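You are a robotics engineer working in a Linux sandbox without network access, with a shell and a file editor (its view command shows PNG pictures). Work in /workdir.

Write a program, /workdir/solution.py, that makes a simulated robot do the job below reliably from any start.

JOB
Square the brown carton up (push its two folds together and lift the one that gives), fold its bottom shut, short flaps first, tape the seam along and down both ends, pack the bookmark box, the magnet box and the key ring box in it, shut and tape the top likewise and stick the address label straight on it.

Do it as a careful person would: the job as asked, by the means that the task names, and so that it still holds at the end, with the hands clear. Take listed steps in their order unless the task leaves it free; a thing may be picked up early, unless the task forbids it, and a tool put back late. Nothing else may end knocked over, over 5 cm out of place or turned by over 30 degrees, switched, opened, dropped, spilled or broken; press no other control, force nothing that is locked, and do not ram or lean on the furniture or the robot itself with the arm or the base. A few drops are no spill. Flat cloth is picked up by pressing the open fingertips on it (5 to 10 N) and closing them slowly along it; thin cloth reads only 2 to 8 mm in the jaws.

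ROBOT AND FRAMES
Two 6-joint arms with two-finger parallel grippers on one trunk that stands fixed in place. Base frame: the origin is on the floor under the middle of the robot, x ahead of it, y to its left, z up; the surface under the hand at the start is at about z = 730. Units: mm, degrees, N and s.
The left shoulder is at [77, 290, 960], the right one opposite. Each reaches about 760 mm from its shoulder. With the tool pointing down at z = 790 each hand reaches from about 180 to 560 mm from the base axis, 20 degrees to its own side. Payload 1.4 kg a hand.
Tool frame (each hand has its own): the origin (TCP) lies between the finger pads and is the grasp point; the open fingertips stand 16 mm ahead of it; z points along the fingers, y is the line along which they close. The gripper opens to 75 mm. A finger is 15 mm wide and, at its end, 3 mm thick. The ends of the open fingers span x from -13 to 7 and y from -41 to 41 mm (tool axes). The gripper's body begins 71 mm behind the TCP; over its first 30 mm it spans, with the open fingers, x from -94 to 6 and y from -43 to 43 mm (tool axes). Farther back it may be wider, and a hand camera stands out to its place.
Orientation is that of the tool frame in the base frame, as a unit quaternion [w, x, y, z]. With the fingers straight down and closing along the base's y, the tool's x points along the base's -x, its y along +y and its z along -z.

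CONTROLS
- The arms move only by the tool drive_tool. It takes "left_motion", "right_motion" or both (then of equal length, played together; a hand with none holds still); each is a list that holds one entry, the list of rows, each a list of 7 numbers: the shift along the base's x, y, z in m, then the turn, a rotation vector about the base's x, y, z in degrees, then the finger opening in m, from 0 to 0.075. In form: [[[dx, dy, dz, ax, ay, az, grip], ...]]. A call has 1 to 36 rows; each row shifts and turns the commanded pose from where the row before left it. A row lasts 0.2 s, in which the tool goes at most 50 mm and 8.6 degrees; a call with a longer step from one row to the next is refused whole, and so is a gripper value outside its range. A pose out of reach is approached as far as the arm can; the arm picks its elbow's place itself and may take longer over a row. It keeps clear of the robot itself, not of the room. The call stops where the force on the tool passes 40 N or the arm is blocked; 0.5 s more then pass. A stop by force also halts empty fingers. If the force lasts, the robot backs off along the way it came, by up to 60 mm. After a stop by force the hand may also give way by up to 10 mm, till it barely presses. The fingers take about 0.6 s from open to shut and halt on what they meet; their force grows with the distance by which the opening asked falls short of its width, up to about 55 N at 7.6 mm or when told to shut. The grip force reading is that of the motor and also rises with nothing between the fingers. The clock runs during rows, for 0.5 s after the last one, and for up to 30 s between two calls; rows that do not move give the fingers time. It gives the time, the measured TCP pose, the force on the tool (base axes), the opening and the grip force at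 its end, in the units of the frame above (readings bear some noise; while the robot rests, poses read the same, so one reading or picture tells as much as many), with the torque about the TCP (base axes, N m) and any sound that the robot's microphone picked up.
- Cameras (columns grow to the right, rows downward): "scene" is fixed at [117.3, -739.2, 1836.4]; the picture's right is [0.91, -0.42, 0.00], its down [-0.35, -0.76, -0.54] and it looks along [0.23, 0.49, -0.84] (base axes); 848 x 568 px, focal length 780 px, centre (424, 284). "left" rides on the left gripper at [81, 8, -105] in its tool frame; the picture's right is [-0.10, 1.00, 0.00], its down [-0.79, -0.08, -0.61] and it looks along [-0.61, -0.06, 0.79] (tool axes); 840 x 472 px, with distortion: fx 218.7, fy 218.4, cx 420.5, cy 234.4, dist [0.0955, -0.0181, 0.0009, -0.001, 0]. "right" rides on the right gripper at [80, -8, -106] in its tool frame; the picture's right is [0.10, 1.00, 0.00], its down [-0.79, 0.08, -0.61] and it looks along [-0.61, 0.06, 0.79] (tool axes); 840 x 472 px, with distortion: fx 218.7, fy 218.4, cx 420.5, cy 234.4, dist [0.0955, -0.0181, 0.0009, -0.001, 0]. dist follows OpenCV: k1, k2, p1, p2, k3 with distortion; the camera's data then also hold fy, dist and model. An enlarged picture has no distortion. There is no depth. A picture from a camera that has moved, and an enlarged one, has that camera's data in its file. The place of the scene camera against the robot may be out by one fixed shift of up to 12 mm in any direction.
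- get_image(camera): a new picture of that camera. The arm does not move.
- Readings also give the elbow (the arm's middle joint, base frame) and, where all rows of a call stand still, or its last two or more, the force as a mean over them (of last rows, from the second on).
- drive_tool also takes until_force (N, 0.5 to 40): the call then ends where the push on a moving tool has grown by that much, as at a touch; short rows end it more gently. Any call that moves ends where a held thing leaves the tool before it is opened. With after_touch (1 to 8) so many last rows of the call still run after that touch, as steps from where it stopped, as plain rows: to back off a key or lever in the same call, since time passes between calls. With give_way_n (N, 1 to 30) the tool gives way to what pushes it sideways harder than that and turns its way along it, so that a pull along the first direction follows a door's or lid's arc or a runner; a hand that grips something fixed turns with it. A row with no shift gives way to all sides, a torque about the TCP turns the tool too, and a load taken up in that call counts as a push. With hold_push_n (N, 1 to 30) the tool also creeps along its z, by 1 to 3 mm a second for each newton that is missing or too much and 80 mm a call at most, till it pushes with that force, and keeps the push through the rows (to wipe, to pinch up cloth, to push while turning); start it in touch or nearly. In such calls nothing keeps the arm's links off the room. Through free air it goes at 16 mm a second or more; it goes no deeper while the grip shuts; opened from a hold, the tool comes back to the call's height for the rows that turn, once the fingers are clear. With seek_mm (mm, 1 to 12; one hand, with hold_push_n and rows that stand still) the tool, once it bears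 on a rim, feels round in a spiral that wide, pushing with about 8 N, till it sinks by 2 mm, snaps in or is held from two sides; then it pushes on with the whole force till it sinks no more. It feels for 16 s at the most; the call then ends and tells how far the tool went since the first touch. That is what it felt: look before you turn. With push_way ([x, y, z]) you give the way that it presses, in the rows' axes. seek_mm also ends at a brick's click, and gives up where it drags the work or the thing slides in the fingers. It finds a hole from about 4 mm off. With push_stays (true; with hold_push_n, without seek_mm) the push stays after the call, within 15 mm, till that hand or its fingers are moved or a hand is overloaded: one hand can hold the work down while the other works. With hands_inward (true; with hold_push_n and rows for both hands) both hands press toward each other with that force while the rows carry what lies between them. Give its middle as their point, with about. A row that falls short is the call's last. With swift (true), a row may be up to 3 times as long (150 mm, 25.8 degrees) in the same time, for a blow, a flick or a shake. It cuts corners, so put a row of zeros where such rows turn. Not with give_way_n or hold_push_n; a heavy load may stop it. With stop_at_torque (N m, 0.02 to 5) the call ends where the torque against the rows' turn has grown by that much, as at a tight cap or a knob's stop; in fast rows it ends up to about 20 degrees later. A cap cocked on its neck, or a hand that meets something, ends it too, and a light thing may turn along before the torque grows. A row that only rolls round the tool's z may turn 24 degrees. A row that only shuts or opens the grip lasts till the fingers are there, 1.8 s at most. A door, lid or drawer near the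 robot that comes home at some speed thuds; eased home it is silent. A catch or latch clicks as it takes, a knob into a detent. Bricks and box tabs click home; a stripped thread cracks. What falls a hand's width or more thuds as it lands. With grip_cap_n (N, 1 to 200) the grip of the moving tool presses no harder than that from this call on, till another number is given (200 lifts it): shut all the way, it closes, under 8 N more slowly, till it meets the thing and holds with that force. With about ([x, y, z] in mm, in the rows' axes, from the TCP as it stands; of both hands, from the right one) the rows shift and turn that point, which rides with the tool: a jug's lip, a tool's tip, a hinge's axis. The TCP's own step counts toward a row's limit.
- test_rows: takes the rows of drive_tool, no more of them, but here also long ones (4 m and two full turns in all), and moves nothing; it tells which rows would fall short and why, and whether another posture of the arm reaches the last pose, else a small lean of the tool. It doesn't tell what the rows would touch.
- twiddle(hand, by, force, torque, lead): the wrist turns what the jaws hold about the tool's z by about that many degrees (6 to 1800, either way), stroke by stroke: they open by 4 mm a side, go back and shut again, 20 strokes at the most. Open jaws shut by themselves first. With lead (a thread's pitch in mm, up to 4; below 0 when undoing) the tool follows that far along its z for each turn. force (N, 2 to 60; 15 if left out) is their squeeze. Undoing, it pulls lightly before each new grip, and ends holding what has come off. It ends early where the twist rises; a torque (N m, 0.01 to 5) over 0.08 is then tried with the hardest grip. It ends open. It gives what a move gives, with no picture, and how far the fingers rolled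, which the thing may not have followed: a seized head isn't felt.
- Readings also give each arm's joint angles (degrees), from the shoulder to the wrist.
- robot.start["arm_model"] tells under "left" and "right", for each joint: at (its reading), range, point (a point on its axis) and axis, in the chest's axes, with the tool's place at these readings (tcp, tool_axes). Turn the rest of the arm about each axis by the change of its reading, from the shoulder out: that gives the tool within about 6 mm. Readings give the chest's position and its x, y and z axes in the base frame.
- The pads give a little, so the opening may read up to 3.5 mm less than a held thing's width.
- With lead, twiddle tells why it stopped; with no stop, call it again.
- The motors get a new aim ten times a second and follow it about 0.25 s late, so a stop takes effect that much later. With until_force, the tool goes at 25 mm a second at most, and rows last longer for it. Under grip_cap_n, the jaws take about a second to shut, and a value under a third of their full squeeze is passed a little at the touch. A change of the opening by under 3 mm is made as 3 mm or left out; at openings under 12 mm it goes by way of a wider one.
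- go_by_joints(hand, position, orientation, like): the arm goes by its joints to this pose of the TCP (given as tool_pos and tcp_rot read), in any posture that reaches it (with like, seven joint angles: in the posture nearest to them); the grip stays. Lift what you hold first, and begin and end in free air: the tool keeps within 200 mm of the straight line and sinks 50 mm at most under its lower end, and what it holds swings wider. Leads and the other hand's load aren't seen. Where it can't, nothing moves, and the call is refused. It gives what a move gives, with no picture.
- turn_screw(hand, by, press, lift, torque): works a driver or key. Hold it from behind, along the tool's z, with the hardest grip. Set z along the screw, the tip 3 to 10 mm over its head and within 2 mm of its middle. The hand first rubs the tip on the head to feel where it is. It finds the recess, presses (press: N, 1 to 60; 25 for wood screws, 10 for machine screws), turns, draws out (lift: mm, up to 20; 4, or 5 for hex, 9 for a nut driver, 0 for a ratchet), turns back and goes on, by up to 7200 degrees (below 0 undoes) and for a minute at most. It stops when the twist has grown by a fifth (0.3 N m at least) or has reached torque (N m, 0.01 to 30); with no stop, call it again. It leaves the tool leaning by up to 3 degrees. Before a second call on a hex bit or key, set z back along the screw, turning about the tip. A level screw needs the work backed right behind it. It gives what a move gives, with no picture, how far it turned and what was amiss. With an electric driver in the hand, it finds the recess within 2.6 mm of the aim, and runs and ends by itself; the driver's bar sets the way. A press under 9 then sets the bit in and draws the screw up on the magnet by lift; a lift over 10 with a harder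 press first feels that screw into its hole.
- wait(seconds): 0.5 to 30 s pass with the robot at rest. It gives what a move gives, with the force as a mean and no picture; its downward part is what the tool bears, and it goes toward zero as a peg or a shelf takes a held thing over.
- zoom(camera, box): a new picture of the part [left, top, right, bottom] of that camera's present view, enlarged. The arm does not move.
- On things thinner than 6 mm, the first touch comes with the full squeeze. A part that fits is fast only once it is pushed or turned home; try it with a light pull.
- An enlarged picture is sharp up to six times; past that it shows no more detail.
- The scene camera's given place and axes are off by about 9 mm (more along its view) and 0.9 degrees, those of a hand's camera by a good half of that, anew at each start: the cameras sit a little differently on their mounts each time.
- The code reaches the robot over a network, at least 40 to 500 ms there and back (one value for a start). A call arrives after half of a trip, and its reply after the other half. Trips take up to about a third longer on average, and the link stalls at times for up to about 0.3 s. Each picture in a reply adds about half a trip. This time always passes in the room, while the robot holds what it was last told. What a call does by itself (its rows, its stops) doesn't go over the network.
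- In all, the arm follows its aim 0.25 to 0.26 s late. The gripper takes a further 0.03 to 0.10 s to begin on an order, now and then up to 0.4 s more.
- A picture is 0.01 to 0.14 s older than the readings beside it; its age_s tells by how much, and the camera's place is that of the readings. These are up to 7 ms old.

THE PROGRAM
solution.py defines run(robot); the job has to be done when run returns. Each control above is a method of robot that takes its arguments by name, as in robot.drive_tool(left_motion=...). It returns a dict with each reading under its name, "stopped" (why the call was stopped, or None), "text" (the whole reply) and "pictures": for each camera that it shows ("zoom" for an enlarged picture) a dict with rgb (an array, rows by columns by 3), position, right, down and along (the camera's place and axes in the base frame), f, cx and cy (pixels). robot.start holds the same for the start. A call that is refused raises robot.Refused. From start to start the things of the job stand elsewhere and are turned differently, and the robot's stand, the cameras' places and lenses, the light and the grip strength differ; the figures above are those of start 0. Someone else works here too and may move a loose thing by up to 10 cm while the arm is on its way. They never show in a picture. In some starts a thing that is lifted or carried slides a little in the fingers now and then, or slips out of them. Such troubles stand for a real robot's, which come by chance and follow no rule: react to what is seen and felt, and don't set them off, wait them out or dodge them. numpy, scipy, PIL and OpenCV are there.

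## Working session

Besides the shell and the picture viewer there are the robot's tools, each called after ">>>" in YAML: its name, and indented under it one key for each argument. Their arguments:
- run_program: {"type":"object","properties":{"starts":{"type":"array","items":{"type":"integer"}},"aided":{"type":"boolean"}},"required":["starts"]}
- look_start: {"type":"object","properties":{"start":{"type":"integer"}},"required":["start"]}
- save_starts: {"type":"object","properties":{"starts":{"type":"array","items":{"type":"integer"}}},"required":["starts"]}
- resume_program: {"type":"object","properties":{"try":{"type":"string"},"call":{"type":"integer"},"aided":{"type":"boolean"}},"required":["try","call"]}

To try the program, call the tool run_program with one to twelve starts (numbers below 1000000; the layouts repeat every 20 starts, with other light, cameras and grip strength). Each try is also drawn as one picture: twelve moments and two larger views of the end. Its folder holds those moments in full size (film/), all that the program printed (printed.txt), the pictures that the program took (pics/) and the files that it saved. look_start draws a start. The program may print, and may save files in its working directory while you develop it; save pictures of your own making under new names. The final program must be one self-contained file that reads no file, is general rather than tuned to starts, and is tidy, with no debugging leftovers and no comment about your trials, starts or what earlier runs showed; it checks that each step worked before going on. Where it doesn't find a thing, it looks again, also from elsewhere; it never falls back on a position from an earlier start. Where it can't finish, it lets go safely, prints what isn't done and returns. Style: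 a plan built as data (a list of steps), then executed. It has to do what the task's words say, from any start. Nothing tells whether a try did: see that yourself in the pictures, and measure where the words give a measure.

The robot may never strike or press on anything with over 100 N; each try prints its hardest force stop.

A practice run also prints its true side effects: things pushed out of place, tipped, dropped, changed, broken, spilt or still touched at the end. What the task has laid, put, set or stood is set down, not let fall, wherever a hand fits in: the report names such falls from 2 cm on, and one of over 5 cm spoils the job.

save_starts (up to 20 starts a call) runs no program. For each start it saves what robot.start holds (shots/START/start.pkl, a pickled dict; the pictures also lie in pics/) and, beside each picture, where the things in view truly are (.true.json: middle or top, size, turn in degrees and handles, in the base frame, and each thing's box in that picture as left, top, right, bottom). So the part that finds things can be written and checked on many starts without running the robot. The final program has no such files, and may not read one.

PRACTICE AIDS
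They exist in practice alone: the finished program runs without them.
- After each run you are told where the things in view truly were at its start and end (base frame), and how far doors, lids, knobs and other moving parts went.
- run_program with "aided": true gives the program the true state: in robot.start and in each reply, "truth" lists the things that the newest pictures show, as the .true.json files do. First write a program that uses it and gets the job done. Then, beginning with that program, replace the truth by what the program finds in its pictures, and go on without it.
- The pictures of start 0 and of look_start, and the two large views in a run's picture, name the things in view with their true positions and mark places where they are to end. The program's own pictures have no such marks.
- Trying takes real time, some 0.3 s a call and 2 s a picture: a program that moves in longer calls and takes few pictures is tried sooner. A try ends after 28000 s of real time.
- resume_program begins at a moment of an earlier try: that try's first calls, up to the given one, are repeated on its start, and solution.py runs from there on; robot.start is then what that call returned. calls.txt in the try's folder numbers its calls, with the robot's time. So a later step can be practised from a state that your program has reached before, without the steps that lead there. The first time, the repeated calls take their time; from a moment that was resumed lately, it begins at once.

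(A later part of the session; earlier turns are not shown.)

View /workdir/w/a.png

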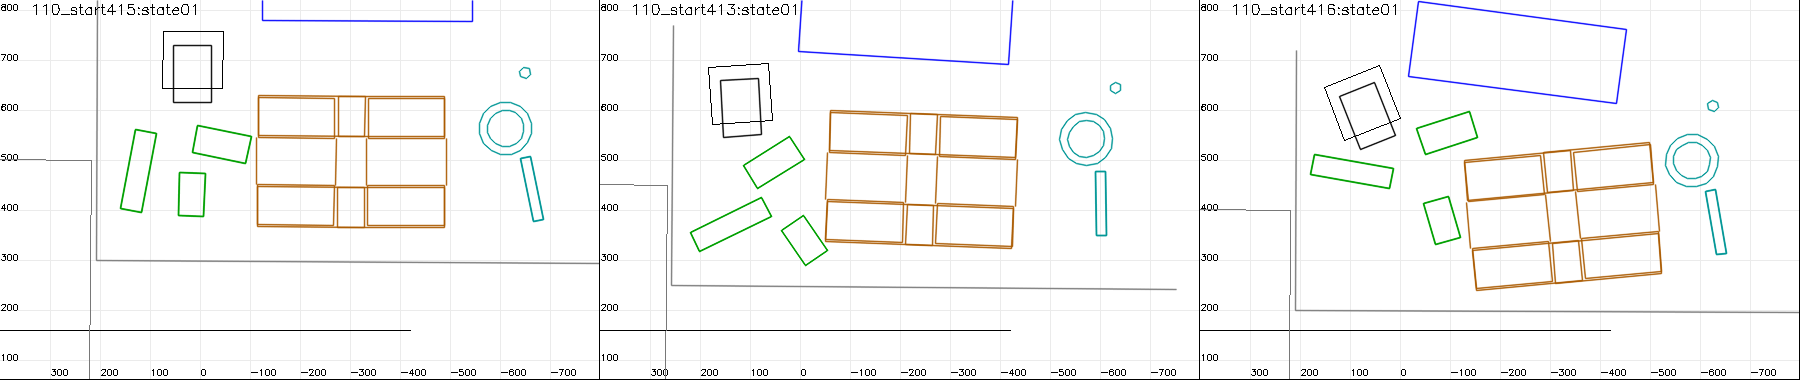

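```bash
cd /workdir/dev; cat > dry5.py <<'E'
"""dry5.py SEEDS... : one box step with one forced slip; layout = seed % 20"""
from dry4 import *
import dry4
class Once(Mock):
    def drive_tool(s,**k):
        for h,l in s.job.loads.items():
            if s.slips and l.name in BOXES and h+'_motion' in k and sys._getframe(2).f_code.co_name=='follow':
                rows=k[h+'_motion'][0]; s.left-=len(rows)
                if s.left>0: break
                r=super().drive_tool(**{h+'_motion':[rows[:max(1,len(rows)+s.left)]]})
                b=s.job.rig[h].cargo.carried(Aim(*s.job.rig[h].pose(np.delete(r[h+'_joint angles'],2)),0)); c=s.job.carton
                if c.upright and lies_in(c,l.origin.placed(b.centre,b.yaw)): raise KeyboardInterrupt
                p=lands(s.job,l.name,l.origin.placed(b.centre,b.yaw),(0,50),25,0.5)
                if p is None: raise KeyboardInterrupt
                s.slips-=1; TRUE[l.name]=p; OUT.append(f'{s.step}:SLIP {l.name[:4]}{p.centre[:2].round().astype(int).tolist()}{p.yaw:.0f}'); r[h+'_finger_gap']=0; r['stopped']='left the tool'; return r
        return super().drive_tool(**k)
def ch(o,s,w,*a,**k):
    r=dry3.choose(o,s,w,*a,**k)
    if w.startswith('slide'): OUT.append(f'slide{math.degrees(math.acos(-r[3][2,2])):.0f}deg,{CH[-1].split(":")[1]}mm')
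    return r
mod.choose=ch
def load(n,k): return upgrade(surveyed(n) if k==1 else undump(open(f'/tmp/off/dry{n}_{k}.pkl','rb').read()))
for seed in map(int,sys.argv[1:]):
    n=seed%20; k=(1,13,14,15,1)[seed//20%5]; t0=time.process_time()
    for rep in range(5):
        R=dry4.R=np.random.default_rng([seed,rep]); job=load(n,k); M=dry4.M=job.rig.robot=Once(job); M.moves=0; M.slips=1; M.step=k; M.left=int(R.integers(1,30 if rep<2 else 10)); OUT.clear(); TRUE.clear(); SEEN.clear(); SEEN.update(job.things)
        try:
            ok=mod._attempt(job,PLAN[k])
            if ok and k==1 and not M.slips:
                boxes={b:job.things[b] for b in BOXES}; job=load(n,13); job.things.update(boxes); M.job=job; job.rig.robot=M; SEEN.update(job.things)
                for M.step in (13,14,15):
                    ok=ok and mod._attempt(job,PLAN[M.step])
        except KeyboardInterrupt: continue
        except Exception as e: ok=False; OUT.append(f'CRASH {e!r:.90} '+' '.join(f'{f.name}:{f.lineno}' for f in traceback.extract_tb(e.__traceback__)[-4:]))
        if not M.slips or not ok: break
    else: print(seed,'none'); continue
    if not ok: job.rig.robot=None; dump(job,f'/tmp/off/fail{seed}.pkl')
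    O=[o for o in dict.fromkeys(OUT) if not o.endswith(('has moved.','left the tool.'))]
    print(seed,f'L{n}','clean' if ok and len(O)==1 else 'ok' if ok else 'FAIL',f'{time.process_time()-t0:.0f}s',' | '.join(O),flush=True)
E
cat > M5 <<'E'
#!/bin/bash
# M5 FIRST LAST TAG
cd /workdir/dev
python3 dry5.py $(seq $1 2 $2) > /tmp/m5$3A.txt 2>&1 &
python3 dry5.py $(seq $(($1+1)) 2 $2) > /tmp/m5$3B.txt 2>&1
wait; cat /tmp/m5$3A.txt /tmp/m5$3B.txt | sort -n > /tmp/m5$3.txt
E
chmod +x M5; timeout 200 python3 dry5.py 0 21 42 63; (nohup nice ./M5 0 299 a >/dev/null 2>&1 &) ; sed -i '1i SHIFT=(0,30)' x2.py; ./bld from=110_start416:1 stop=2 tries=1 x2.py
```

```text
0 L0 clean 4s 1:SLIP key [449, 229]25
21 L1 clean 1s 13:SLIP book[437, 129]31
42 L2 clean 1s 14:SLIP magn[572, 128]-9
63 L3 clean 1s 15:SLIP key [320, 18]22
resume 110_start416 54
```

>>> resume_program:
  try: "110_start416"
  call: 54
  aided: true

```text
start 416: the program ran to its end; ended at 385 s after 175 calls; force stops 0; side effects: none; picture: runs/111_start416/film.png
truly, at the start (base frame, mm): brown carton middle [382.0, -249.0, 732.0], turned -85.0 degrees; bookmark box middle [480.0, 97.0, 742.0], turned 80.0 degrees; brown carton inside top [337.0, -253.0, 813.0], turned -85.0 degrees; magnet box middle [557.0, -94.0, 746.0], turned -72.0 degrees; key ring box middle [381.0, -82.0, 744.0], turned -164.0 degrees; address label middle [592.0, 67.0, 805.0], turned -69.0 degrees; brown carton left bottom flap middle [292.0, -227.0, 738.0], turned to 0.0 degrees (shut 90.0, open 0.0); brown carton front bottom flap middle [291.0, -258.0, 732.0], turned to 0.0 degrees (shut 90.0, open 0.0); brown carton left wall middle [379.0, -219.0, 738.0], turned to 2.0 degrees (shut 90.0,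 open 0.0); brown carton back bottom flap middle [306.0, -417.0, 741.0], turned to 0.0 degrees (shut 90.0, open 0.0); chipboard gift tag middle [290.0, 540.0, 761.0], turned -7.0 degrees; brown carton back wall middle [397.0, -408.0, 741.0], turned to 178.0 degrees (shut 90.0, open 0.0); brown carton left top flap middle [466.0, -211.0, 738.0], turned to 0.0 degrees (shut 90.0, open 0.0); brown carton front top flap middle [473.0, -241.0, 732.0], turned to 0.0 degrees (shut 90.0, open 0.0); kitchen scale tare button middle [315.0, 624.0, 779.0], slid to -0.0 (shut 0.0, open 2.0); brown carton back top flap middle [488.0, -400.0, 741.0], turned to 0.0 degrees (shut 90.0, open 0.0)
truly, at the end (base frame, mm): brown carton middle [382.0, -249.0, 732.0], turned -85.0 degrees; bookmark box middle [480.0, 97.0, 742.0], turned 80.0 degrees; brown carton inside top [337.0, -253.0, 813.0], turned -85.0 degrees; magnet box middle [557.0, -94.0, 746.0], turned -72.0 degrees; key ring box middle [379.0, -85.0, 744.0], turned -171.0 degrees; address label middle [592.0, 67.0, 805.0], turned -69.0 degrees; teal tape gun middle [452.0, -606.0, 759.0], turned 36.0 degrees; brown carton back top flap middle [488.0, -400.0, 741.0], turned to 0.0 degrees (shut 90.0, open 0.0); brown carton back wall middle [397.0, -408.0, 741.0], turned to 178.0 degrees (shut 90.0, open 0.0); brown carton back bottom flap middle [306.0, -417.0, 741.0], turned to 0.0 degrees (shut 90.0, open 0.0); brown carton front top flap middle [473.0, -241.0, 732.0], turned to 0.0 degrees (shut 90.0, open 0.0); brown carton left top flap middle [466.0, -211.0, 738.0], turned to 0.0 degrees (shut 90.0, open 0.0); brown carton left wall middle [379.0, -219.0, 738.0], turned to 2.0 degrees (shut 90.0, open 0.0); brown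 carton front bottom flap middle [291.0, -258.0, 732.0], turned to 0.0 degrees (shut 90.0, open 0.0); brown carton left bottom flap middle [292.0, -227.0, 738.0], turned to 0.0 degrees (shut 90.0, open 0.0); leaflet middle [739.0, -238.0, 863.0], turned -98.0 degrees
truly, parts that move: brown carton left bottom flap turns from 90 (shut) to 0 (open) degrees: 0 at the start, 0 to 0 on the way, 0 at the end; brown carton front bottom flap turns from 90 (shut) to 0 (open) degrees: 0 at the start, 0 to 0 on the way, 0 at the end; brown carton left wall turns from 90 (shut) to 0 (open) degrees: 2 at the start, 2 to 2 on the way, 2 at the end; brown carton back bottom flap turns from 90 (shut) to 0 (open) degrees: 0 at the start, 0 to 0 on the way, 0 at the end; brown carton back wall turns from 90 (shut) to 0 (open) degrees: 178 at the start, 178 to 178 on the way, 178 at the end; brown carton left top flap turns from 90 (shut) to 0 (open) degrees: 0 at the start, 0 to 0 on the way, 0 at the end; brown carton front top flap turns from 90 (shut) to 0 (open) degrees: 0 at the start, 0 to 0 on the way, 0 at the end; kitchen scale tare button slides from 0 (shut) to 2 (open) mm: -0 at the start, -0 to -0 on the way, -0 at the end
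```

```bash
cd /workdir; grep -h "SLIDE\|skip\|trouble" runs/111_start416/printed.txt; cat /tmp/m5aA.txt /tmp/m5aB.txt | wc -l; cat /tmp/m5aA.txt /tmp/m5aB.txt | sort -n | grep -v "clean\|none" | cut -c1-220; pgrep -f dry5 | wc -l
```

```text
300
30 L10 ok 2s 13:SLIP book[415, 214]-35 | 13:the bookmark box can't be taken where it lies. | slide15deg,19mm
53 L13 ok 3s 14:SLIP magn[448, -38]-16 | 14:the magnet box can't be taken where it lies. | slide45deg,14mm
96 L16 ok 7s 1:SLIP magn[593, -46]-18 | 1:the magnet box can't be taken where it lies. | slide45deg,23mm
105 L5 FAIL 15s 1:SLIP book[232, 181]-10 | 13:the bookmark box can't be taken where it lies. | 13:no room to slide the bookmark box free.
107 L7 ok 6s 1:SLIP magn[483, 220]54 | 13:the bookmark box can't be taken where it lies. | slide15deg,14mm
115 L15 FAIL 9s 1:SLIP magn[727, 170]151 | 14:the magnet box can't be taken where it lies. | 14:no room to slide the magnet box free.
153 L13 ok 3s 14:SLIP magn[461, -49]-41 | 14:the magnet box can't be taken where it lies. | slide30deg,8mm
164 L4 ok 3s 15:SLIP key [478, -35]28 | 15:the key ring box can't be taken where it lies. | slide45deg,14mm
178 L18 ok 4s 15:SLIP key [467, 25]67 | 15:the key ring box can't be taken where it lies. | slide45deg,14mm
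185 L5 FAIL 15s 1:SLIP book[281, 186]-4 | 13:the bookmark box can't be taken where it lies. | 13:no room to slide the bookmark box free.
190 L10 FAIL 7s 1:SLIP book[304, 230]-33 | 13:the bookmark box can't be taken where it lies. | 13:no room to slide the bookmark box free.
195 L15 ok 5s 1:SLIP magn[591, 70]80 | 1:the magnet box can't be taken where it lies. | slide45deg,18mm
201 L1 ok 6s 1:SLIP magn[475, 180]19 | 14:the magnet box can't be taken where it lies. | slide15deg,22mm
239 L19 ok 3s 13:SLIP book[421, -40]24 | 13:the bookmark box can't be taken where it lies. | slide45deg,13mm
257 L17 FAIL 5s 14:SLIP magn[484, -75]-60 | 14:the magnet box can't be taken where it lies. | 14:no room to slide the magnet box free.
290 L10 ok 6s 1:SLIP book[291, 282]-9 | 13:the bookmark box can't be taken where it lies. | slide0deg,32mm
0
```

```bash
cd /workdir; cat runs/111_start416/printed.txt | head; grep -h "SLIDE\|skip\|trouble" runs/111_start416/log.txt | cut -c1-150; cat /tmp/m5a.txt | awk '{print $3}' | sort | uniq -c
```

```text
PRINT SLIDE 15 0 5 z [0.26, 0.0, -0.97] want [0.0, 30.0, 0.0] got [0.0, 18.0, 0.0] 0
PRINT SLIDE 45 0 5 z [0.71, 0.0, -0.71] want [-1.0, -30.0, 0.0] got [1.0, -0.0, 0.0] 0
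PRINT SLIDE 30 0 5 z [0.5, 0.0, -0.87] want [-5.0, -30.0, 0.0] got [1.0, -14.0, 0.0] 0
PRINT SLIDE 0 0 5 z [0.0, 0.0, -1.0] want [0.0, 30.0, 0.0] got [-2.0, 17.0, 0.0] 1
PRINT SLIDE -20 0 5 z [-0.17, -0.3, -0.94] want [-2.0, -30.0, 0.0] got [-6.0, -30.0, 0.0] -1
PRINT SLIDE 38 0 5 z [0.62, 0.0, -0.79] want [0.0, 30.0, 0.0] got [3.0, 23.0, 0.0] 2
PRINT SLIDE 15 15 5 z [0.35, -0.1, -0.93] want [-1.0, -30.0, 0.0] got [4.0, -17.0, 0.0] 1
PRINT SLIDE 15 -25 5 z [0.26, -0.41, -0.88] want [0.0, 30.0, 0.0] got [2.0, 18.0, 0.0] 0
PRINT SLIDE 0 35 5 z [0.56, 0.1, -0.82] want [-7.0, -29.0, 0.0] got [-2.0, -21.0, 0.0] 0
PRINT SLIDE 30 20 5 z [0.57, 0.11, -0.81] want [0.0, 30.0, 0.0] got [3.0, 23.0, 0.0] 0
PRINT skip 60 0 0.8519422934605245
PRINT SLIDE 45 0 10 z [0.71, 0.0, -0.71] want [-8.0, -29.0, 0.0] got [-0.0, 16.0, 0.0] -11
PRINT SLIDE 45 0 2.5 z [0.71, 0.0, -0.71] want [-4.0, -30.0, 0.0] got [1.0, -1.0, 0.0] 0
PRINT SLIDE -40 0 5 z [0.6, 0.22, -0.77] want [-5.0, -30.0, 0.0] got [1.0, -22.0, 0.0] 2
PRINT SLIDE 0 50 5 z [0.75, 0.13, -0.64] want [-13.0, -27.0, 0.0] got [-7.0, -17.0, 0.0] 0
      5 FAIL
    284 clean
     11 ok
```

```bash
cd /workdir/dev; python3 top.py fail105 fail185 fail190 fail257 fail115
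```

```text
(no output)
```

View /workdir/w/a.png

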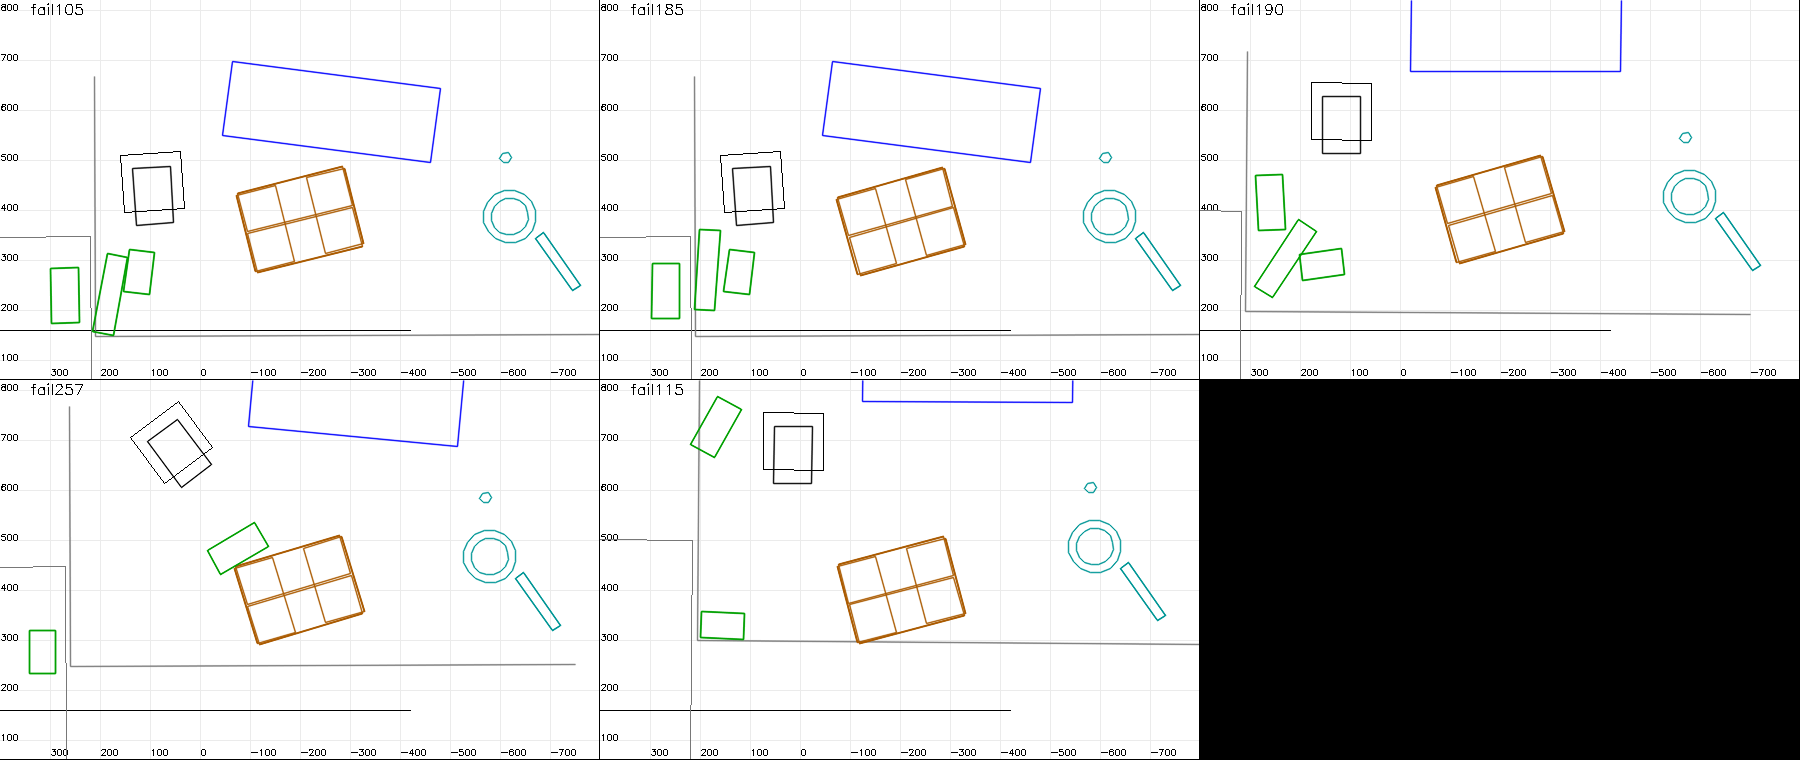

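```bash
cd /workdir/dev; cat > e2.py <<'E'
from ed import sub
s=open('/workdir/fin/g_clear.py').read()
old=s[s.index('def free_places'):s.index('def clear_boxes')]
sub('g',old,'''def free_places(job, name, room):
    """The places that a box can be slid to, where it has that much room and a hand can take it."""
    box, table = job.things[name], job.things["table"]
    tight = min(job.space(box, name), 8) - 2
    for x, y in nearest_first(both_ways(25, 7), both_ways(25, 7))[1:]:
        place = box.placed(box.centre + (x, y, 0), box.yaw)
        if (job.space(place, name, overhang=room) > room
                and {table.level(point) for point in place.outline} == {table.level(box.centre)}
                and all(job.space(stage, name) > tight for stage in between(box, place, 8))
                and any(any(box_grasps(job, hand, name, place, 9)) for hand in HANDS)):
            yield place


def on_top(box, along, tool):
    """The fingertips on a box's middle, or toward one of its ends."""
    return tip_at(box.at(along * (box.size[0] / 2 - 17), 0, box.size[2] / 2 + 2), tool)


def sliding_ease(job, slide, floor):
    name, place, hand, along, tool = slide
    stages = [job.things[name], *(between(job.things[name], place, 3) if place else ())]
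    return job.rig.ease([{hand: on_top(box, along, tool).up(up)} for box in stages for up in (0, 35)], [name], floor)


def slides(job, name, room):
    """Ways to slide a box. Fingers that are tilted much farther would not touch it with their pads."""
    poses = nearest_first(both_ways(30, 4), (15, 0, 30, -15, -30), both_ways(25, 2), (0, -1, 1))
    holds = [(hand, along, rz(heading(job.things[name].centre - SHOULDER[hand]) + turn) @ rx(lean) @ leaning(0, tilt))
             for turn, tilt, lean, along in poses for hand in HANDS]
    holds = [hold for hold in holds if sliding_ease(job, (name, None, *hold), 2) > 2]
    return ((name, place, *hold) for place in itertools.islice(free_places(job, name, room), 10) for hold in holds)


def slide_free(job, names):
    """Slides one of these boxes, which no hand can get round, into the open under the fingertips; or else its neighbour."""
    rig, hemmed = job.rig, stacked([part for name in names for part in job.things[name].blocks()])
    beside = [name for name in BOXES if name in job.things and gaps(job.things[name].outline, hemmed).min() < 40]
    ways = (slide for name in dict.fromkeys([*names, *beside]) for slide in slides(job, name, 16 if name in names else 46))
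    name, place, hand, along, tool = choose(ways, partial(sliding_ease, job), f"slide the {names[0]} free", enough=12)
    job.park(OTHER[hand])
    job.approach(name, {hand: on_top(job.things[name], along, tool).up(35)})
    rig.move({hand: on_top(job.things[name], along, tool).up(20)})
    rig.settle(hand)
    touch = rig.feel_down(hand, 40, 5)
    shift = at_height(place.centre - job.things[name].centre, 0)
    there = touch.moved(shift + SLIDE_LAG * unit(shift))
    rig.move({hand: touch.pushing(-5 * UP)}, {hand: there.pushing(-5 * UP)}, speed=8)
    job.things[name] = place
    rig.move({hand: there}, {hand: there.up(35)})
    job.find(name, hand)


''')
sub('g','''LEAN_LIFT = 0.6''','''SLIDE_LAG = 6  # by which a box trails the fingertips that slide it
LEAN_LIFT = 0.6''')
sub('z','TRIES = 5','TRIES = 8')
E
python3 e2.py; sed -i 's/math.acos(-r\[3\]\[2,2\]))/math.acos(-r[4][2,2]))/; s/OUT.append(f.slide{/OUT.append(f'"'"'slide {r[0][:3]} {r[2][0]} a{r[3]} {/' dry5.py; grep -n "startswith('slide')" dry5.py; (timeout 500 python3 dry5.py 30 53 96 105 107 115 153 164 > /tmp/a.txt & timeout 500 python3 dry5.py 178 185 190 195 201 239 257 290 > /tmp/b.txt; wait); cat /tmp/a.txt /tmp/b.txt | sed "s/can't be taken where it lies/hemmed/g"
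```

```text
19:    if w.startswith('slide'): OUT.append(f'slide {r[0][:3]} {r[2][0]} a{r[3]} {math.degrees(math.acos(-r[4][2,2])):.0f}deg,{CH[-1].split(":")[1]}mm')
30 L10 ok 3s 13:SLIP book[415, 214]-35 | 13:the bookmark box hemmed. | slide boo l a0 15deg,20mm
53 L13 ok 4s 14:SLIP magn[448, -38]-16 | 14:the magnet box hemmed. | slide mag l a0 29deg,21mm
96 L16 ok 8s 1:SLIP magn[593, -46]-18 | 1:the magnet box hemmed. | slide mag r a0 30deg,23mm
105 L5 ok 17s 1:SLIP book[232, 181]-10 | 13:the bookmark box hemmed. | slide key r a0 15deg,16(4s)mm
107 L7 ok 7s 1:SLIP magn[483, 220]54 | 13:the bookmark box hemmed. | slide boo l a-1 15deg,13mm
115 L15 ok 6s 1:SLIP magn[727, 170]151 | 14:the magnet box hemmed. | slide mag l a1 56deg,23mm
153 L13 ok 4s 14:SLIP magn[461, -49]-41 | 14:the magnet box hemmed. | slide mag l a-1 29deg,30mm
164 L4 ok 4s 15:SLIP key [478, -35]28 | 15:the key ring box hemmed. | slide key l a-1 29deg,19mm
178 L18 ok 4s 15:SLIP key [467, 25]67 | 15:the key ring box hemmed. | slide key r a0 29deg,18mm
185 L5 ok 22s 1:SLIP book[281, 186]-4 | 13:the bookmark box hemmed. | slide key r a0 15deg,29(4s)mm | slide boo r a0 15deg,15mm
190 L10 ok 11s 1:SLIP book[304, 230]-33 | 13:the bookmark box hemmed. | slide mag l a0 15deg,62mm | slide boo l a0 15deg,15mm
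195 L15 ok 7s 1:SLIP magn[591, 70]80 | 1:the magnet box hemmed. | slide mag l a0 38deg,12mm
201 L1 ok 8s 1:SLIP magn[475, 180]19 | 14:the magnet box hemmed. | slide mag l a0 15deg,21mm
239 L19 ok 4s 13:SLIP book[421, -40]24 | 13:the bookmark box hemmed. | slide boo l a1 15deg,12mm
257 L17 ok 4s 14:SLIP magn[484, -75]-60 | 14:the magnet box hemmed. | slide mag l a-1 29deg,14mm
290 L10 ok 7s 1:SLIP book[291, 282]-9 | 13:the bookmark box hemmed. | slide boo l a0 0deg,31mm
```

```bash
cd /workdir/dev; (nohup nice ./M5 300 899 b >/dev/null 2>&1 &); grep -l PATCH *.py; sed -n '/^def spy/,/^$/p;/^def upgrade/,/^$/p' hook.py; grep -n "RESUME" hook.py | cut -c1-170; sed -n '/^class Arm:/,/def solve/p' ../fin/b_rig.py | head -70; ls ../runs/110_start409/state15* ../runs/110_start415/state14*; sed -n '590,600p' ../runs/110_start409/calls.txt | cut -c1-120
```

```text
hook.py
def upgrade(job):
    for k, v in dict(hold=None, labelled=False, fold_force=17, holding=False, sealed=False, loads={}, lost={}, last_seen=None, crease_rise=-2.0).items(): job.__dict__.setdefault(k, v)
    job.lost = dict(job.lost)
    return job
_sight = Job.sight_load
def _sl(self, hand, cameras, *more):
    arm = self.rig[hand]; a = arm.cargo; name = self.loads[hand].name
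    if not globals().get('DRY'): dump(self, f'load{SPY[0].pics + len(cameras):03d}.pkl')
    try: _sight(self, hand, cameras, *more)
    finally:
        b = arm.cargo; p = GUN_ROLLER if name == GUN else vec(0, 0, 0); T = SPY[0].truth if SPY[0] else {}
        log(f'  load {name.split()[0]} p{SPY[0] and SPY[0].pics} shift{(b.at(*p) - a.at(*p)).round(1).tolist()} turn{turn_of(a.rotation.T @ b.rotation).round(1).tolist()}', truth_error(name, b.carried(arm.here()), T))
Job.sight_load = _sl
def spy(robot): SPY[:] = [Spy(robot)]; return SPY[0]
def spy(robot): SPY[:] = [Spy(robot)]; return SPY[0]
_accept = Job.accept
_accept = Job.accept
def truth_error(name, thing, T):
def truth_error(name, thing, T):
    try:
    try:
        if name == CARTON:
        if name == CARTON:
            W = np.array([T[n + ' wall']['centre'] for n in ('left', 'right', 'back') if n + ' wall' in T], float)
            W = np.array([T[n + ' wall']['centre'] for n in ('left', 'right', 'back') if n + ' wall' in T], float)
            M = np.array([thing.at(*thing.wall(s)[0]) for s in SIDES]); E = M[cdist(W, M).argmin(1)] - W
            M = np.array([thing.at(*thing.wall(s)[0]) for s in SIDES]); E = M[cdist(W, M).argmin(1)] - W
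            return f'err{E.mean(0).round().astype(int).tolist()}~{np.abs(E - E.mean(0)).max():.0f} sh{thing.shear:.0f} fl{np.round(thing.flaps).astype(int).tolist()}'
            return f'err{E.mean(0).round().astype(int).tolist()}~{np.abs(E - E.mean(0)).max():.0f} sh{thing.shear:.0f} fl{np.round(thing.flaps).astype(int).tolist()}'
        t = T[{GUN: 'teal tape gun', FEEDER: 'address label', LABEL: 'address label'}.get(name, name)]
        t = T[{GUN: 'teal tape gun', FEEDER: 'address label', LABEL: 'address label'}.get(name, name)]
        return f'err{(thing.centre - t["centre"]).round().astype(int).tolist()} {wrap(thing.yaw - t["yaw"], 0, 90):.1f}'
        return f'err{(thing.centre - t["centre"]).round().astype(int).tolist()} {wrap(thing.yaw - t["yaw"], 0, 90):.1f}'
    except Exception as e: return '?'
    except Exception as e: return '?'
def _acc(self, name, fit, *a):
def _acc(self, name, fit, *a):
    ok = _accept(self, name, fit, *a); t = fit.thing
    ok = _accept(self, name, fit, *a); t = fit.thing
    log(f'  see {name.split()[0]} p{SPY[0].pics} m{fit.match:.2f}/{fit.seen} {t.centre.round().astype(int).tolist()} y{t.yaw:.0f} {truth_error(name, t, SPY[0].truth)}'.replace(', ', ','), '' if ok else 'REJECTED')
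    log(f'  see {name.split()[0]} p{SPY[0].pics} m{fit.match:.2f}/{fit.seen} {t.centre.round().astype(int).tolist()} y{t.yaw:.0f} {truth_error(name, t, SPY[0].truth)}'.replace(', ', ','), '' if ok else 'REJECTED')
    if not globals().get('DRY'): dump(dict(name=name, fit=fit, things=self.things, pics=SPY[0].pics, models={h: self.rig[h].model for h in HANDS}), f'fit{SPY[0].pics:03d}.pkl') if SPY[0].pics > 25 or RESUME else None
    if not globals().get('DRY'): dump(dict(name=name, fit=fit, things=self.things, pics=SPY[0].pics, models={h: self.rig[h].model for h in HANDS}), f'fit{SPY[0].pics:03d}.pkl') if SPY[0].pics > 25 or RESUME else None
    return ok
    return ok
Job.accept = _acc
Job.accept = _acc
RESUME = globals().get('RESUME'); STOP = globals().get('STOP', 999); TRIES = globals().get('DEV_TRIES', TRIES)
RESUME = globals().get('RESUME'); STOP = globals().get('STOP', 999); TRIES = globals().get('DEV_TRIES', TRIES)
def print(*a): log('PRINT', *a)
def print(*a): log('PRINT', *a)
_attempt, _run, _Job = attempt, run, Job
_attempt, _run, _Job = attempt, run, Job
def attempt(job, step):
def attempt(job, step):
    if job.rig.heard: log('HEARD', *job.rig.heard); job.rig.heard.clear()
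    if job.rig.heard: log('HEARD', *job.rig.heard); job.rig.heard.clear()
    k = [id(s) for s in PLAN].index(id(step)); first = RESUME[0] if RESUME else 0
    k = [id(s) for s in PLAN].index(id(step)); first = RESUME[0] if RESUME else 0
    if k < first or k > STOP: return True
    if k < first or k > STOP: return True
    t = time.process_time(); log(f'== {k} {step.words}')
    t = time.process_time(); log(f'== {k} {step.words}')
    try: ok = _attempt(job, step)
    try: ok = _attempt(job, step)
    except Exception: log(traceback.format_exc()[-900:]); raise
    except Exception: log(traceback.format_exc()[-900:]); raise
    log(f'== {k} {"done" if ok else "FAILED"} call {SPY[0].n + (RESUME[2] if RESUME else 0)} cpu {time.process_time() - t:.0f}')
    log(f'== {k} {"done" if ok else "FAILED"} call {SPY[0].n + (RESUME[2] if RESUME else 0)} cpu {time.process_time() - t:.0f}')
    if ok: dump(job, f'state{k + 1:02d}_{SPY[0].n + (RESUME[2] if RESUME else 0)}.pkl')
    if ok: dump(job, f'state{k + 1:02d}_{SPY[0].n + (RESUME[2] if RESUME else 0)}.pkl')
    return ok
    return ok
def run(robot):
def run(robot):
    global Job
    global Job
    robot = spy(robot)
    robot = spy(robot)
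    if RESUME:
    if RESUME:
        job = undump(zlib.decompress(base64.b64decode(RESUME[1]))); RIG[:] = [job.rig]; Job = lambda robot: job; upgrade(job)
        job = undump(zlib.decompress(base64.b64decode(RESUME[1]))); RIG[:] = [job.rig]; Job = lambda robot: job; upgrade(job)
        if globals().get('PATCH'): PATCH(job)
        if globals().get('PATCH'): PATCH(job)
    _run(robot)
    _run(robot)
92:    if not globals().get('DRY'): dump(dict(name=name, fit=fit, things=self.things, pics=SPY[0].pics, models={h: self.rig[h].model for h in HANDS}), f'fit{SPY[0].pics:0
95:RESUME = globals().get('RESUME'); STOP = globals().get('STOP', 999); TRIES = globals().get('DEV_TRIES', TRIES)
100:    k = [id(s) for s in PLAN].index(id(step)); first = RESUME[0] if RESUME else 0
105:    log(f'== {k} {"done" if ok else "FAILED"} call {SPY[0].n + (RESUME[2] if RESUME else 0)} cpu {time.process_time() - t:.0f}')
106:    if ok: dump(job, f'state{k + 1:02d}_{SPY[0].n + (RESUME[2] if RESUME else 0)}.pkl')
111:    if RESUME:
112:        job = undump(zlib.decompress(base64.b64decode(RESUME[1]))); RIG[:] = [job.rig]; Job = lambda robot: job; upgrade(job)
class Arm:
    """One arm: its model, what it was last told, and what it holds."""

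    def __init__(self, hand, start):
        picture = start["pictures"][hand]
        self.hand, self.reading = hand, start
        tcp, rotation = self.sent = self.read_pose()
        facing = axes(np.array(picture["along"]), np.array(picture["right"]))
        self.model = ArmModel(hand, rotation.T @ (picture["position"] - tcp), rotation.T @ facing)
        self.trim = np.zeros(6)
        self.cargo = None  # what it holds, in the tool frame
        self.aim = Aim(tcp, rotation, 75.0)
        self.aim = self.here()

    def read(self, name):
        return self.reading[f"{self.hand}_{name}"]

    def read_pose(self):
        w, x, y, z = self.read("tcp_rot")
        return vec(*self.read("tool_pos")), Rotation.from_quat([x, y, z, w]).as_matrix()

    def read_joints(self):
        return vec(*self.read("joint angles"))[[0, 1, 3, 4, 5, 6]]

    def loaded_joints(self):
        """The joints as read, less what the links bend under the load and the push."""
        q = self.read_joints()
        return q - self.model.flex * self.torques(q, self.aim)

    def joints(self):
        q = self.loaded_joints()
        return q + self.model.error(q)

    def pose(self, q=None):
        return self.model.links(self.joints() if q is None else q)[3:]

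    def here(self):
        """The aim that asks for nothing but the present pose."""
        return Aim(*self.pose(), self.aim.grip, at=self.aim.at)

    def gap(self):
        return float(np.clip(self.read("finger_gap"), 0, 75))

    def bulk(self, q=None, grip=None):
        links = self.model.links(self.joints() if q is None else q)
        return balls(self.hand, links, self.gap() if grip is None else grip, self.cargo)

    def room(self, q, grip, own, solids, give=0.0):
        """The distance of the arm's bulk from the solids, and from the robot's body as the robot reckons it from the command."""
        least = (gaps(own[:-5, :3], solids) - own[:-5, 3]).min()
        if not np.any(give) and (gaps(own[:-5, :3], OWN_BODY) - own[:-5, 3]).min() > 50:
            return least
        read = balls(self.hand, chain(self.hand, q - self.model.error(q) + give), grip)[:-5]
        return min(least, (gaps(read[:, :3], OWN_BODY) - read[:, 3]).min() - 2)

    def solve(self, aim):
../runs/110_start409/state15_542.pkl
../runs/110_start415/state14_419.pkl
590 1085.8 s drive_tool
591 1087.3 s drive_tool
592 1087.5 s get_image
593 1089.6 s drive_tool
594 1089.8 s get_image
595 1092.7 s drive_tool
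596 1092.9 s get_image
597 1096.8 s wait
598 1099.7 s drive_tool
599 1101.2 s drive_tool
600 1101.4 s get_image
```

```bash
cd /workdir/dev; W=170 ./T 110_start405 3 | head -70; sed -n '1,165p' ../fin/h_open.py
```

```text
== 3 square the carton up
  see carton p34 m0.79/2928 [323,-342,738] y-8 err[-1,6,2]~2 sh3 fl[0,0,0,0] 
#116 drag/m L[340,-228,768] F[0,-1,0] g0 R[307,-456,769] F[0,0,1] g0 
#119 drag/f L[340,-229,740] F[0,1,2] g0  >>  9: the force on the tool changed by as much as was asked
#120 drag/f R[306,-457,743] F[0,0,1] g0  >>  8: the force on the tool changed by as much as was asked
#121 drag/m L[350,-151,738] F[-1,-4,8] g0 d[-6,30,-15] R[347,-382,742] F[-3,-5,11] g0 d[1,17,-5] c[350,-279,736] w2 b:0,0,0,0
#122 drag/m L[354,-134,738] F[0,-4,6] g0 d[-7,30,-13] R[355,-365,742] F[-2,-4,12] g0 d[0,15,-4] c[356,-262,736] w2 b:0,0,0,0
#123 drag/m L[353,-134,738] F[0,-4,8] g0 d[-6,30,-12] R[355,-365,742] F[-1,-5,14] g0 d[-1,15,-4] 
#124 drag/m L[355,-135,782] F[1,-1,-1] g0 R[355,-367,787] F[0,-1,-1] g0 
  see carton p36 m0.86/2688 [355,-258,738] y2 err[1,4,2]~2 sh3 fl[0,0,0,0] 
  see carton p38 m0.87/2144 [366,-262,737] y1 err[11,0,1]~2 sh3 fl[0,0,0,0] 
#132 push_folds/m L[348,-60,748] F[-1,1,1] g0 
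#134 push_folds/f L[347,-61,733] F[-1,2,2] g0  >>  5: the force on the tool changed by as much as was asked
#135 push_folds/m L[349,-70,735] F[0,0,0] g0 c[356,-273,736] w2 b:0,0,0,0 t:0,0,0,0 >>  4: the force on the tool passed its limit at 40 N (the readings are from after the
PRINT Trying to square the carton up:  4: the force on the tool passed its limit at 40 N (the readings are from after the stop).
#136 free_hands:3508 
#137 back_off/m L[331,-57,794] F[0,0,-1] g0 
#138 back_off/m R[333,-490,897] F[0,1,0] g26 
  see carton p39 m0.80/1392 [358,-271,737] y1 err[3,2,1]~2 sh2 fl[0,0,0,0] 
  see carton p41 m0.93/2176 [359,-270,736] y0 err[4,3,0]~2 sh2 fl[0,0,0,0] 
#149 push_folds/m L[343,-68,746] F[-1,0,1] g0 
#152 push_folds/f L[343,-69,733] F[-1,0,2] g0  >>  5: the force on the tool changed by as much as was asked
#153 push_folds/m L[344,-80,733] F[0,0,0] g0 c[356,-274,736] w2 b:0,0,0,0
#154 catch_folds/m R[360,-466,754] F[-1,0,1] g26 
#156 catch_folds/f R[361,-464,741] F[-2,-3,1] g26  >>  5: the force on the tool changed by as much as was asked
#157 catch_folds/m L[344,-80,733] F[-4,6,7] g0 d[0,1,-1] R[362,-463,746] F[0,-1,-2] g26 
#159 catch_folds/m L[343,-83,734] F[-3,13,7] g0 d[-5,-17,11] R[361,-446,753] F[0,-8,-2] g27 d[-9,23,12] c[357,-273,738] w2 b:0,0,0,0
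#160 catch_folds/m L[343,-84,735] F[-1,15,1] g0 d[-8,-39,34] R[359,-442,755] F[0,-15,-1] g27 d[-14,42,25] c[356,-273,740] w4 b:0,0,0,0
#161 push_folds/m L[343,-84,735] F[-1,16,2] g0 d[-8,-39,34] R[359,-440,774] F[0,-14,2] g27 d[-14,42,25] c[356,-272,750] w11 b:0,0,0,0
#162 push_folds/m L[343,-84,735] F[0,14,6] g0 d[-7,-30,25] R[362,-433,806] F[0,-13,2] g27 d[-14,35,18] c[358,-267,765] w23 b:0,0,0,0
#163 push_folds/m L[342,-84,734] F[0,10,4] g0 d[-6,-20,14] R[363,-418,835] F[0,-9,4] g27 d[-12,24,10] c[358,-259,780] w35 b:0,0,0,0
#164 push_folds/m L[342,-83,733] F[-2,9,6] g0 d[-5,-12,7] R[363,-398,860] F[2,-7,3] g26 d[-9,14,4] c[358,-248,792] w47 b:0,0,0,0
#165 push_folds/m L[343,-81,732] F[0,5,4] g0 R[362,-374,879] F[0,-4,2] g26 c[358,-236,802] w58 b:0,0,0,0
#166 push_folds/m L[343,-82,733] F[-1,4,6] g0 R[361,-349,893] F[1,-4,2] g26 c[357,-223,810] w70 b:0,0,0,0
#167 push_folds/m L[343,-81,732] F[0,4,5] g0 R[360,-320,902] F[2,-2,2] g26 c[356,-209,814] w80 b:0,0,0,0
#168 push_folds/m L[343,-81,732] F[0,2,4] g0 R[359,-291,905] F[0,-2,2] g26 c[356,-194,815] w91 b:0,0,0,0
#169 push_folds/m L[344,-80,732] F[0,0,1] g0 R[358,-293,902] F[0,-2,12] g25 d[-14,-6,-16] 
#170 push_folds/m L[342,-59,734] F[-1,0,-2] g0 c[356,-194,814] w90 b:0,0,0,0
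#171 push_folds/m L[330,49,904] F[1,-1,0] g0 
#172 push_folds/m R[357,-258,899] F[2,1,9] g26 d[-12,-8,-15] c[355,-176,812] w103 b:0,0,0,0
#173 push_folds/m R[356,-229,890] F[1,2,5] g26 c[354,-162,806] w114 b:0,0,0,0
#174 push_folds/m R[355,-204,878] F[0,1,2] g26 c[354,-150,800] w124 b:0,0,0,0
#175 push_folds/m R[356,-184,864] F[-1,0,3] g26 c[354,-140,792] w132 b:0,0,0,0
#176 push_folds/m R[357,-216,885] F[0,1,1] g26 c[354,-156,804] w119 b:0,0,0,0
#177 push_folds/m R[359,-258,900] F[0,0,3] g26 c[355,-176,812] w103 b:0,0,0,0
#178 push_folds/m R[360,-299,903] F[0,1,6] g26 c[356,-198,814] w88 b:0,0,0,0
#179 push_folds/m R[362,-357,887] F[0,0,3] g26 c[356,-226,806] w65 b:0,0,0,0
#180 push_folds/m R[360,-408,881] F[0,1,0] g26 c[356,-234,801] w57 b:0,0,0,0
#181 push_folds/m L[329,51,941] F[0,0,-1] g0 R[359,-388,944] F[0,1,-2] g26 
  see carton p42 m0.97/1264 [353,-232,801] y1 err[-3,3,0]~1 sh58 fl[0,0,0,0] 
== 3 done call 184 cpu 15


# ---------------------------------------------------------------- opening the flat carton and standing it up

FLAT_WIDTH = 380
LOOSE_SHEAR = 14  # from here on, a light push on the folds opens the carton
OVER_SHEAR = 130  # card springs back: so far past square is the carton bent
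OPEN_SHEAR = 64  # about where it then comes to rest
DRAG_FORCE = 8


def carton_ease(job, moments, places, floor):
    """The margin of some work on the carton, which meanwhile takes up these places."""
    least = job.rig.ease(moments, [CARTON], floor)
    for place in places:
        if least > floor:
            least = min(least, job.space(place, CARTON, overhang=25))
    return least


def between(a, b, count):
    """Places on the way from one place of a thing to another, which is the last."""
    return [b.placed(a.centre + (b.centre - a.centre) * share, a.yaw + wrap(b.yaw - a.yaw) * share)
            for share in np.arange(1, count + 1) / count]


def swung(shear):
    """How far the lying carton's right fold has come from where it lay flat."""
    c, s = cos_sin(shear)
    return vec(0, 160 * (1 - c), 160 * s)


def best_tilt(job, moments, floor=-math.inf, tilts=(0, 12, 24, 36), enough=20):
    """How far a hand is best tilted forward for some moments on the carton, and the margin."""
    return best(tilts, lambda tilt, low: job.rig.ease(moments(tilt), [CARTON], max(low, floor)), enough)


def fold_stop(carton, tilt):
    turn = rz(carton.yaw)
    return tip_at(carton.left_fold() + turn @ (-0.4 * tilt, 12, 0), turn @ rx(-35) @ leaning(0, tilt))


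def off_stop(carton, stop):
    """The left hand's way out from under the wall that is about to lean over it."""
    near = [stop.moved(rz(carton.yaw) @ (0, 35, up)) for up in (15, 100)]
    return near + [near[-1].moved((-15, 95, 70))]


def stop_moments(carton, tilt):
    stop = fold_stop(carton, tilt)
    aims = (stop.pushing(rz(carton.yaw) @ (0, -20, 0)), stop.moved((0, 15, 15)), stop.up(70), off_stop(carton, stop)[-1].up(40))
    return [{LEFT: aim} for aim in aims]


def fold_push(carton, tilt, shear, shift=(0, 0, 0)):
    """The lower fingertip in the crease of the right fold. The upper one catches the fold if it slips."""
    turn = rz(carton.yaw)
    return tip_at(carton.left_fold() + turn @ (swung(shear) + (0, -FLAT_WIDTH, 3.5) + shift),
                  turn @ rx(40) @ leaning(0, tilt), 26.0, TIP - (0, 13, 0))


def push_moments(carton, tilt):
    fold = partial(fold_push, carton, tilt)
    return [{RIGHT: aim} for aim in (fold(0, (0, -14, 2)), fold(14).pushing(rz(carton.yaw) @ (0, 20, 0)), fold(0, (0, -25, 75)),
                                     fold(OVER_SHEAR), fold(OPEN_SHEAR, (0, -30, 60)))]


def opening_ease(job, carton, stand, floor):
    """The margin for opening the carton where it lies, and for raising it from there to where it is to stand."""
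    least = min(-2 * job.things["table"].overhang([fold_stop(carton, 0).point]) - 10, job.space(carton, CARTON),
                job.space(carton.sheared(OPEN_SHEAR), CARTON) - 10, job.space(carton.sheared(112), CARTON) - 10)
    for moments in (stop_moments, push_moments):
        if least > floor:
            least = min(least, best_tilt(job, partial(moments, carton), floor)[1])
    if least > floor:
        ways = raisings(carton.sheared(OPEN_SHEAR), stand, few=True)
        least = min(least, best(ways, lambda way, low: raising_ease(job, way, max(low, floor)), least)[1])
    return least


def drag_tip(carton, hand, depth, tilt, inward):
    point = (carton.at(depth, 80 * SIDE[hand], 52.7) if carton.upright
             else at_height(carton.at(0, 115 * SIDE[hand], depth), TABLE_Z + 7))
    return tip_at(point, leaning(-inward * SIDE[hand], tilt))


def drag(job, target):
    """Slides the flat or the shut carton over the table under two fingertips."""
    rig = job.rig

    def score(hand, touch, floor):
        moments = [{hand: drag_tip(place, hand, *touch).up(up)} for place in (job.carton, target) for up in (5, 50)]
        return rig.ease(moments, [CARTON], floor)

    def tips(place, up=0):
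        return {hand: drag_tip(place, hand, *touches[hand]).up(up) for hand in HANDS}

    options = nearest_first(both_ways(45, 2), (15, 0, 30, 40, -12), (10, 45, 80))
    touches = {hand: choose(options, partial(score, hand), "slide the carton", enough=15) for hand in HANDS}
    job.approach(CARTON, tips(job.carton, 50))
    rig.move(tips(job.carton, 30))
    rig.settle(*HANDS)
    level = {hand: rig.feel_down(hand, 45, 5).point[2] for hand in HANDS}

    def pressed(place):
        return {hand: aim.up(level[hand] - aim.point[2]).pushing(-DRAG_FORCE * UP) for hand, aim in tips(place).items()}

    rig.move(*map(pressed, [job.carton, *(slide_way(job, target) or [target])]), speed=10)
    for _ in range(2):
        for hand in HANDS:
            rig[hand].correct(0.9, UP)
        rig.move(pressed(target))
    for hand in HANDS:
        rig[hand].trim = np.zeros(6)
    job.carton = target if target.upright else target.sheared(FLAT_SHEAR)
    rig.move(tips(target), tips(target, 50))
    if not job.glance(CARTON, HANDS, spans={"x": 21, "y": 21}):
        job.find(CARTON, RIGHT)


def slide_way(job, target):
    """Places on a free way for the carton, or None."""
    tight = min(6, *(job.space(place, CARTON, overhang=90) - 2 for place in (job.carton, target)))
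    for back in (0, 25, 50):
        middle = between(job.carton, target, 2)[0].varied("x", -back)
        way = between(job.carton, middle, 3) + between(middle, target, 3)
        if all(job.space(place, CARTON, overhang=90) > tight for place in way):
            return way
    return None


def lay_ready(job):
    """Slides the flat carton to where both hands can open it, unless it lies there."""
    stand = next(standing_places(job, OPEN_SHEAR))

    def score(place, floor):
        least = opening_ease(job, place, stand, max(floor, -5))
        return least if least <= max(floor, -5) or slide_way(job, place) else -5

    for _ in range(3):
        margin = opening_ease(job, job.carton, stand, -5)
        if margin > (3 if job.carton.shear < LOOSE_SHEAR else -2):
            return
        spots = nearest_first(both_ways(8, 10), both_ways(20, 5), both_ways(4, 3))
        target = choose((job.carton.placed(vec(420 + x, -170 + y, 0), yaw) for x, y, yaw in spots), score,
                        "open the carton", enough=18, least=-2)
        if margin > max(-2, opening_ease(job, target, stand, -5) - 4):
            return
        drag(job, target)


def fold_pressure(job, shear):
    """The push across the carton that keeps it opening: the flatter it is, the more it takes."""
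    return rz(job.carton.yaw)[:, 1] * job.fold_force * np.interp(shear, (12, 20, 30, 40, 60, 85),
                                                                (1, 0.85, 0.65, 0.45, 0.25, 0.12))


def catch_folds(job, stop, fold):
    """Gets the lying carton between the hands, and gives the right hand's shift from where the fold was seen.

    While the carton is flat, it gives only to a push on the very crease.
    """
    rig, shear, across = job.rig, job.carton.shear, rz(job.carton.yaw)[:, 1]
    rig.move({RIGHT: fold(0, (0, -14, 12))})
    rig.settle(RIGHT)
```

```bash
cd /workdir/dev; cat > q4.py <<'E'
from dry3 import *
for n in range(20):
    j=undump(open(f'/tmp/off/dry{n}_2.pkl','rb').read()); j0=surveyed(n); tb=j.things['table']
    print(n,'table',tb.centre[:2].round(),*[f"{b[:3]}{j.things[b].centre.round().astype(int).tolist()} d{norm((j.things[b].centre-SHOULDER[LEFT])[:2]):.0f} oh{tb.overhang([j.things[b].centre]):.0f}" for b in BOXES if norm(j.things[b].centre-j0.things[b].centre)>30])
E
python3 q4.py; sed -n '/^class Table/,/^class /p' ../fin/d_things.py | head -50
```

```text
0 table [248. 312.] mag[293, 260, 746] d237 oh-45 key[413, 272, 744] d355 oh-40
1 table [ 97. 258.] mag[487, 218, 746] d435 oh-40 key[232, 314, 774] d172 oh56
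2 table [249. 257.] boo[403, 198, 742] d358 oh-58 mag[564, 216, 746] d511 oh-40 key[280, 313, 774] d220 oh56
3 table [149. 258.] boo[269, 217, 742] d224 oh-40 mag[434, 216, 746] d383 oh-40 key[224, 314, 774] d165 oh56
4 table [148. 211.] boo[283, 171, 742] d257 oh-40 mag[448, 171, 746] d408 oh-40 key[223, 267, 774] d166 oh56
5 table [148. 210.] boo[268, 266, 772] d211 oh56 mag[238, 350, 776] d185 oh140
6 table [148. 260.] boo[268, 220, 742] d223 oh-40 mag[433, 220, 746] d382 oh-40 key[223, 316, 774] d164 oh56
7 table [249. 357.] mag[293, 305, 746] d233 oh-45 key[593, 315, 744] d534 oh-40
8 table [251. 357.] mag[296, 305, 746] d236 oh-45 key[551, 315, 744] d491 oh-40
9 table [147. 212.] boo[267, 172, 742] d244 oh-40 mag[432, 171, 746] d394 oh-40 key[222, 268, 774] d165 oh56
10 table [199. 309.] boo[303, 269, 742] d246 oh-40 mag[468, 268, 746] d410 oh-40
11 table [299. 258.] mag[644, 216, 746] d590 oh-40 key[344, 206, 744] d299 oh-45
12 table [298. 210.] boo[373, 171, 742] d338 oh-40 mag[327, 266, 776] d270 oh56
13 table [251. 257.] boo[325, 217, 742] d278 oh-40 mag[490, 215, 746] d438 oh-40 key[281, 313, 774] d221 oh56
14 table [248. 210.] boo[323, 170, 742] d293 oh-40 mag[488, 170, 746] d447 oh-40 key[278, 266, 774] d220 oh56
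15 table [301. 207.] mag[645, 164, 746] d601 oh-40 key[330, 155, 744] d307 oh-30
16 table [199. 209.] boo[274, 169, 742] d251 oh-40 mag[439, 169, 746] d401 oh-40 key[229, 265, 774] d172 oh56
17 table [247. 259.] boo[352, 220, 742] d303 oh-40 mag[517, 221, 746] d464 oh-40 key[277, 315, 774] d217 oh56
18 table [150. 212.] mag[435, 170, 746] d397 oh-40 key[225, 268, 774] d169 oh56
19 table [299. 310.] mag[344, 258, 746] d287 oh-45
class Table(Thing):
    """Its origin is the near left corner of its top, beside which a higher desk ends. What is farther off gets a wide berth."""
    spacing = 30
    width = 1010

    def parts(self):
        return [spanning((0, -self.width, -40), (900, 0, 0)), spanning((-500, 10, -100), (200, 700, 30)),
                spanning((-500, 230, -100), (900, 900, 130)),
                spanning((-300, -self.width - 600, -100), (900, -self.width - 90, 130))]

    def screens(self):
        return []

    def edges(self):
        return [(vec(0, 0, 0), vec(520, 0, 0)), (vec(0, 0, 0), vec(0, -self.width, 0))]

    def desk(self):
        return self.blocks()[1]

    def level(self, point):
        """The height of the top under a point."""
        x, y, _ = (point - self.centre) @ self.rotation
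        return TABLE_Z + 30 * (x < 200 and y > 10)

    def overhang(self, points):
        """How far the outermost of the points lies beyond the near edge or a side edge."""
        local = (np.asarray(points) - self.centre) @ self.rotation
        return max(-local[:, 0].min(), local[:, 1].max(), -self.width - local[:, 1].min())


@dataclass(frozen=True)
class Plate(Thing):
```

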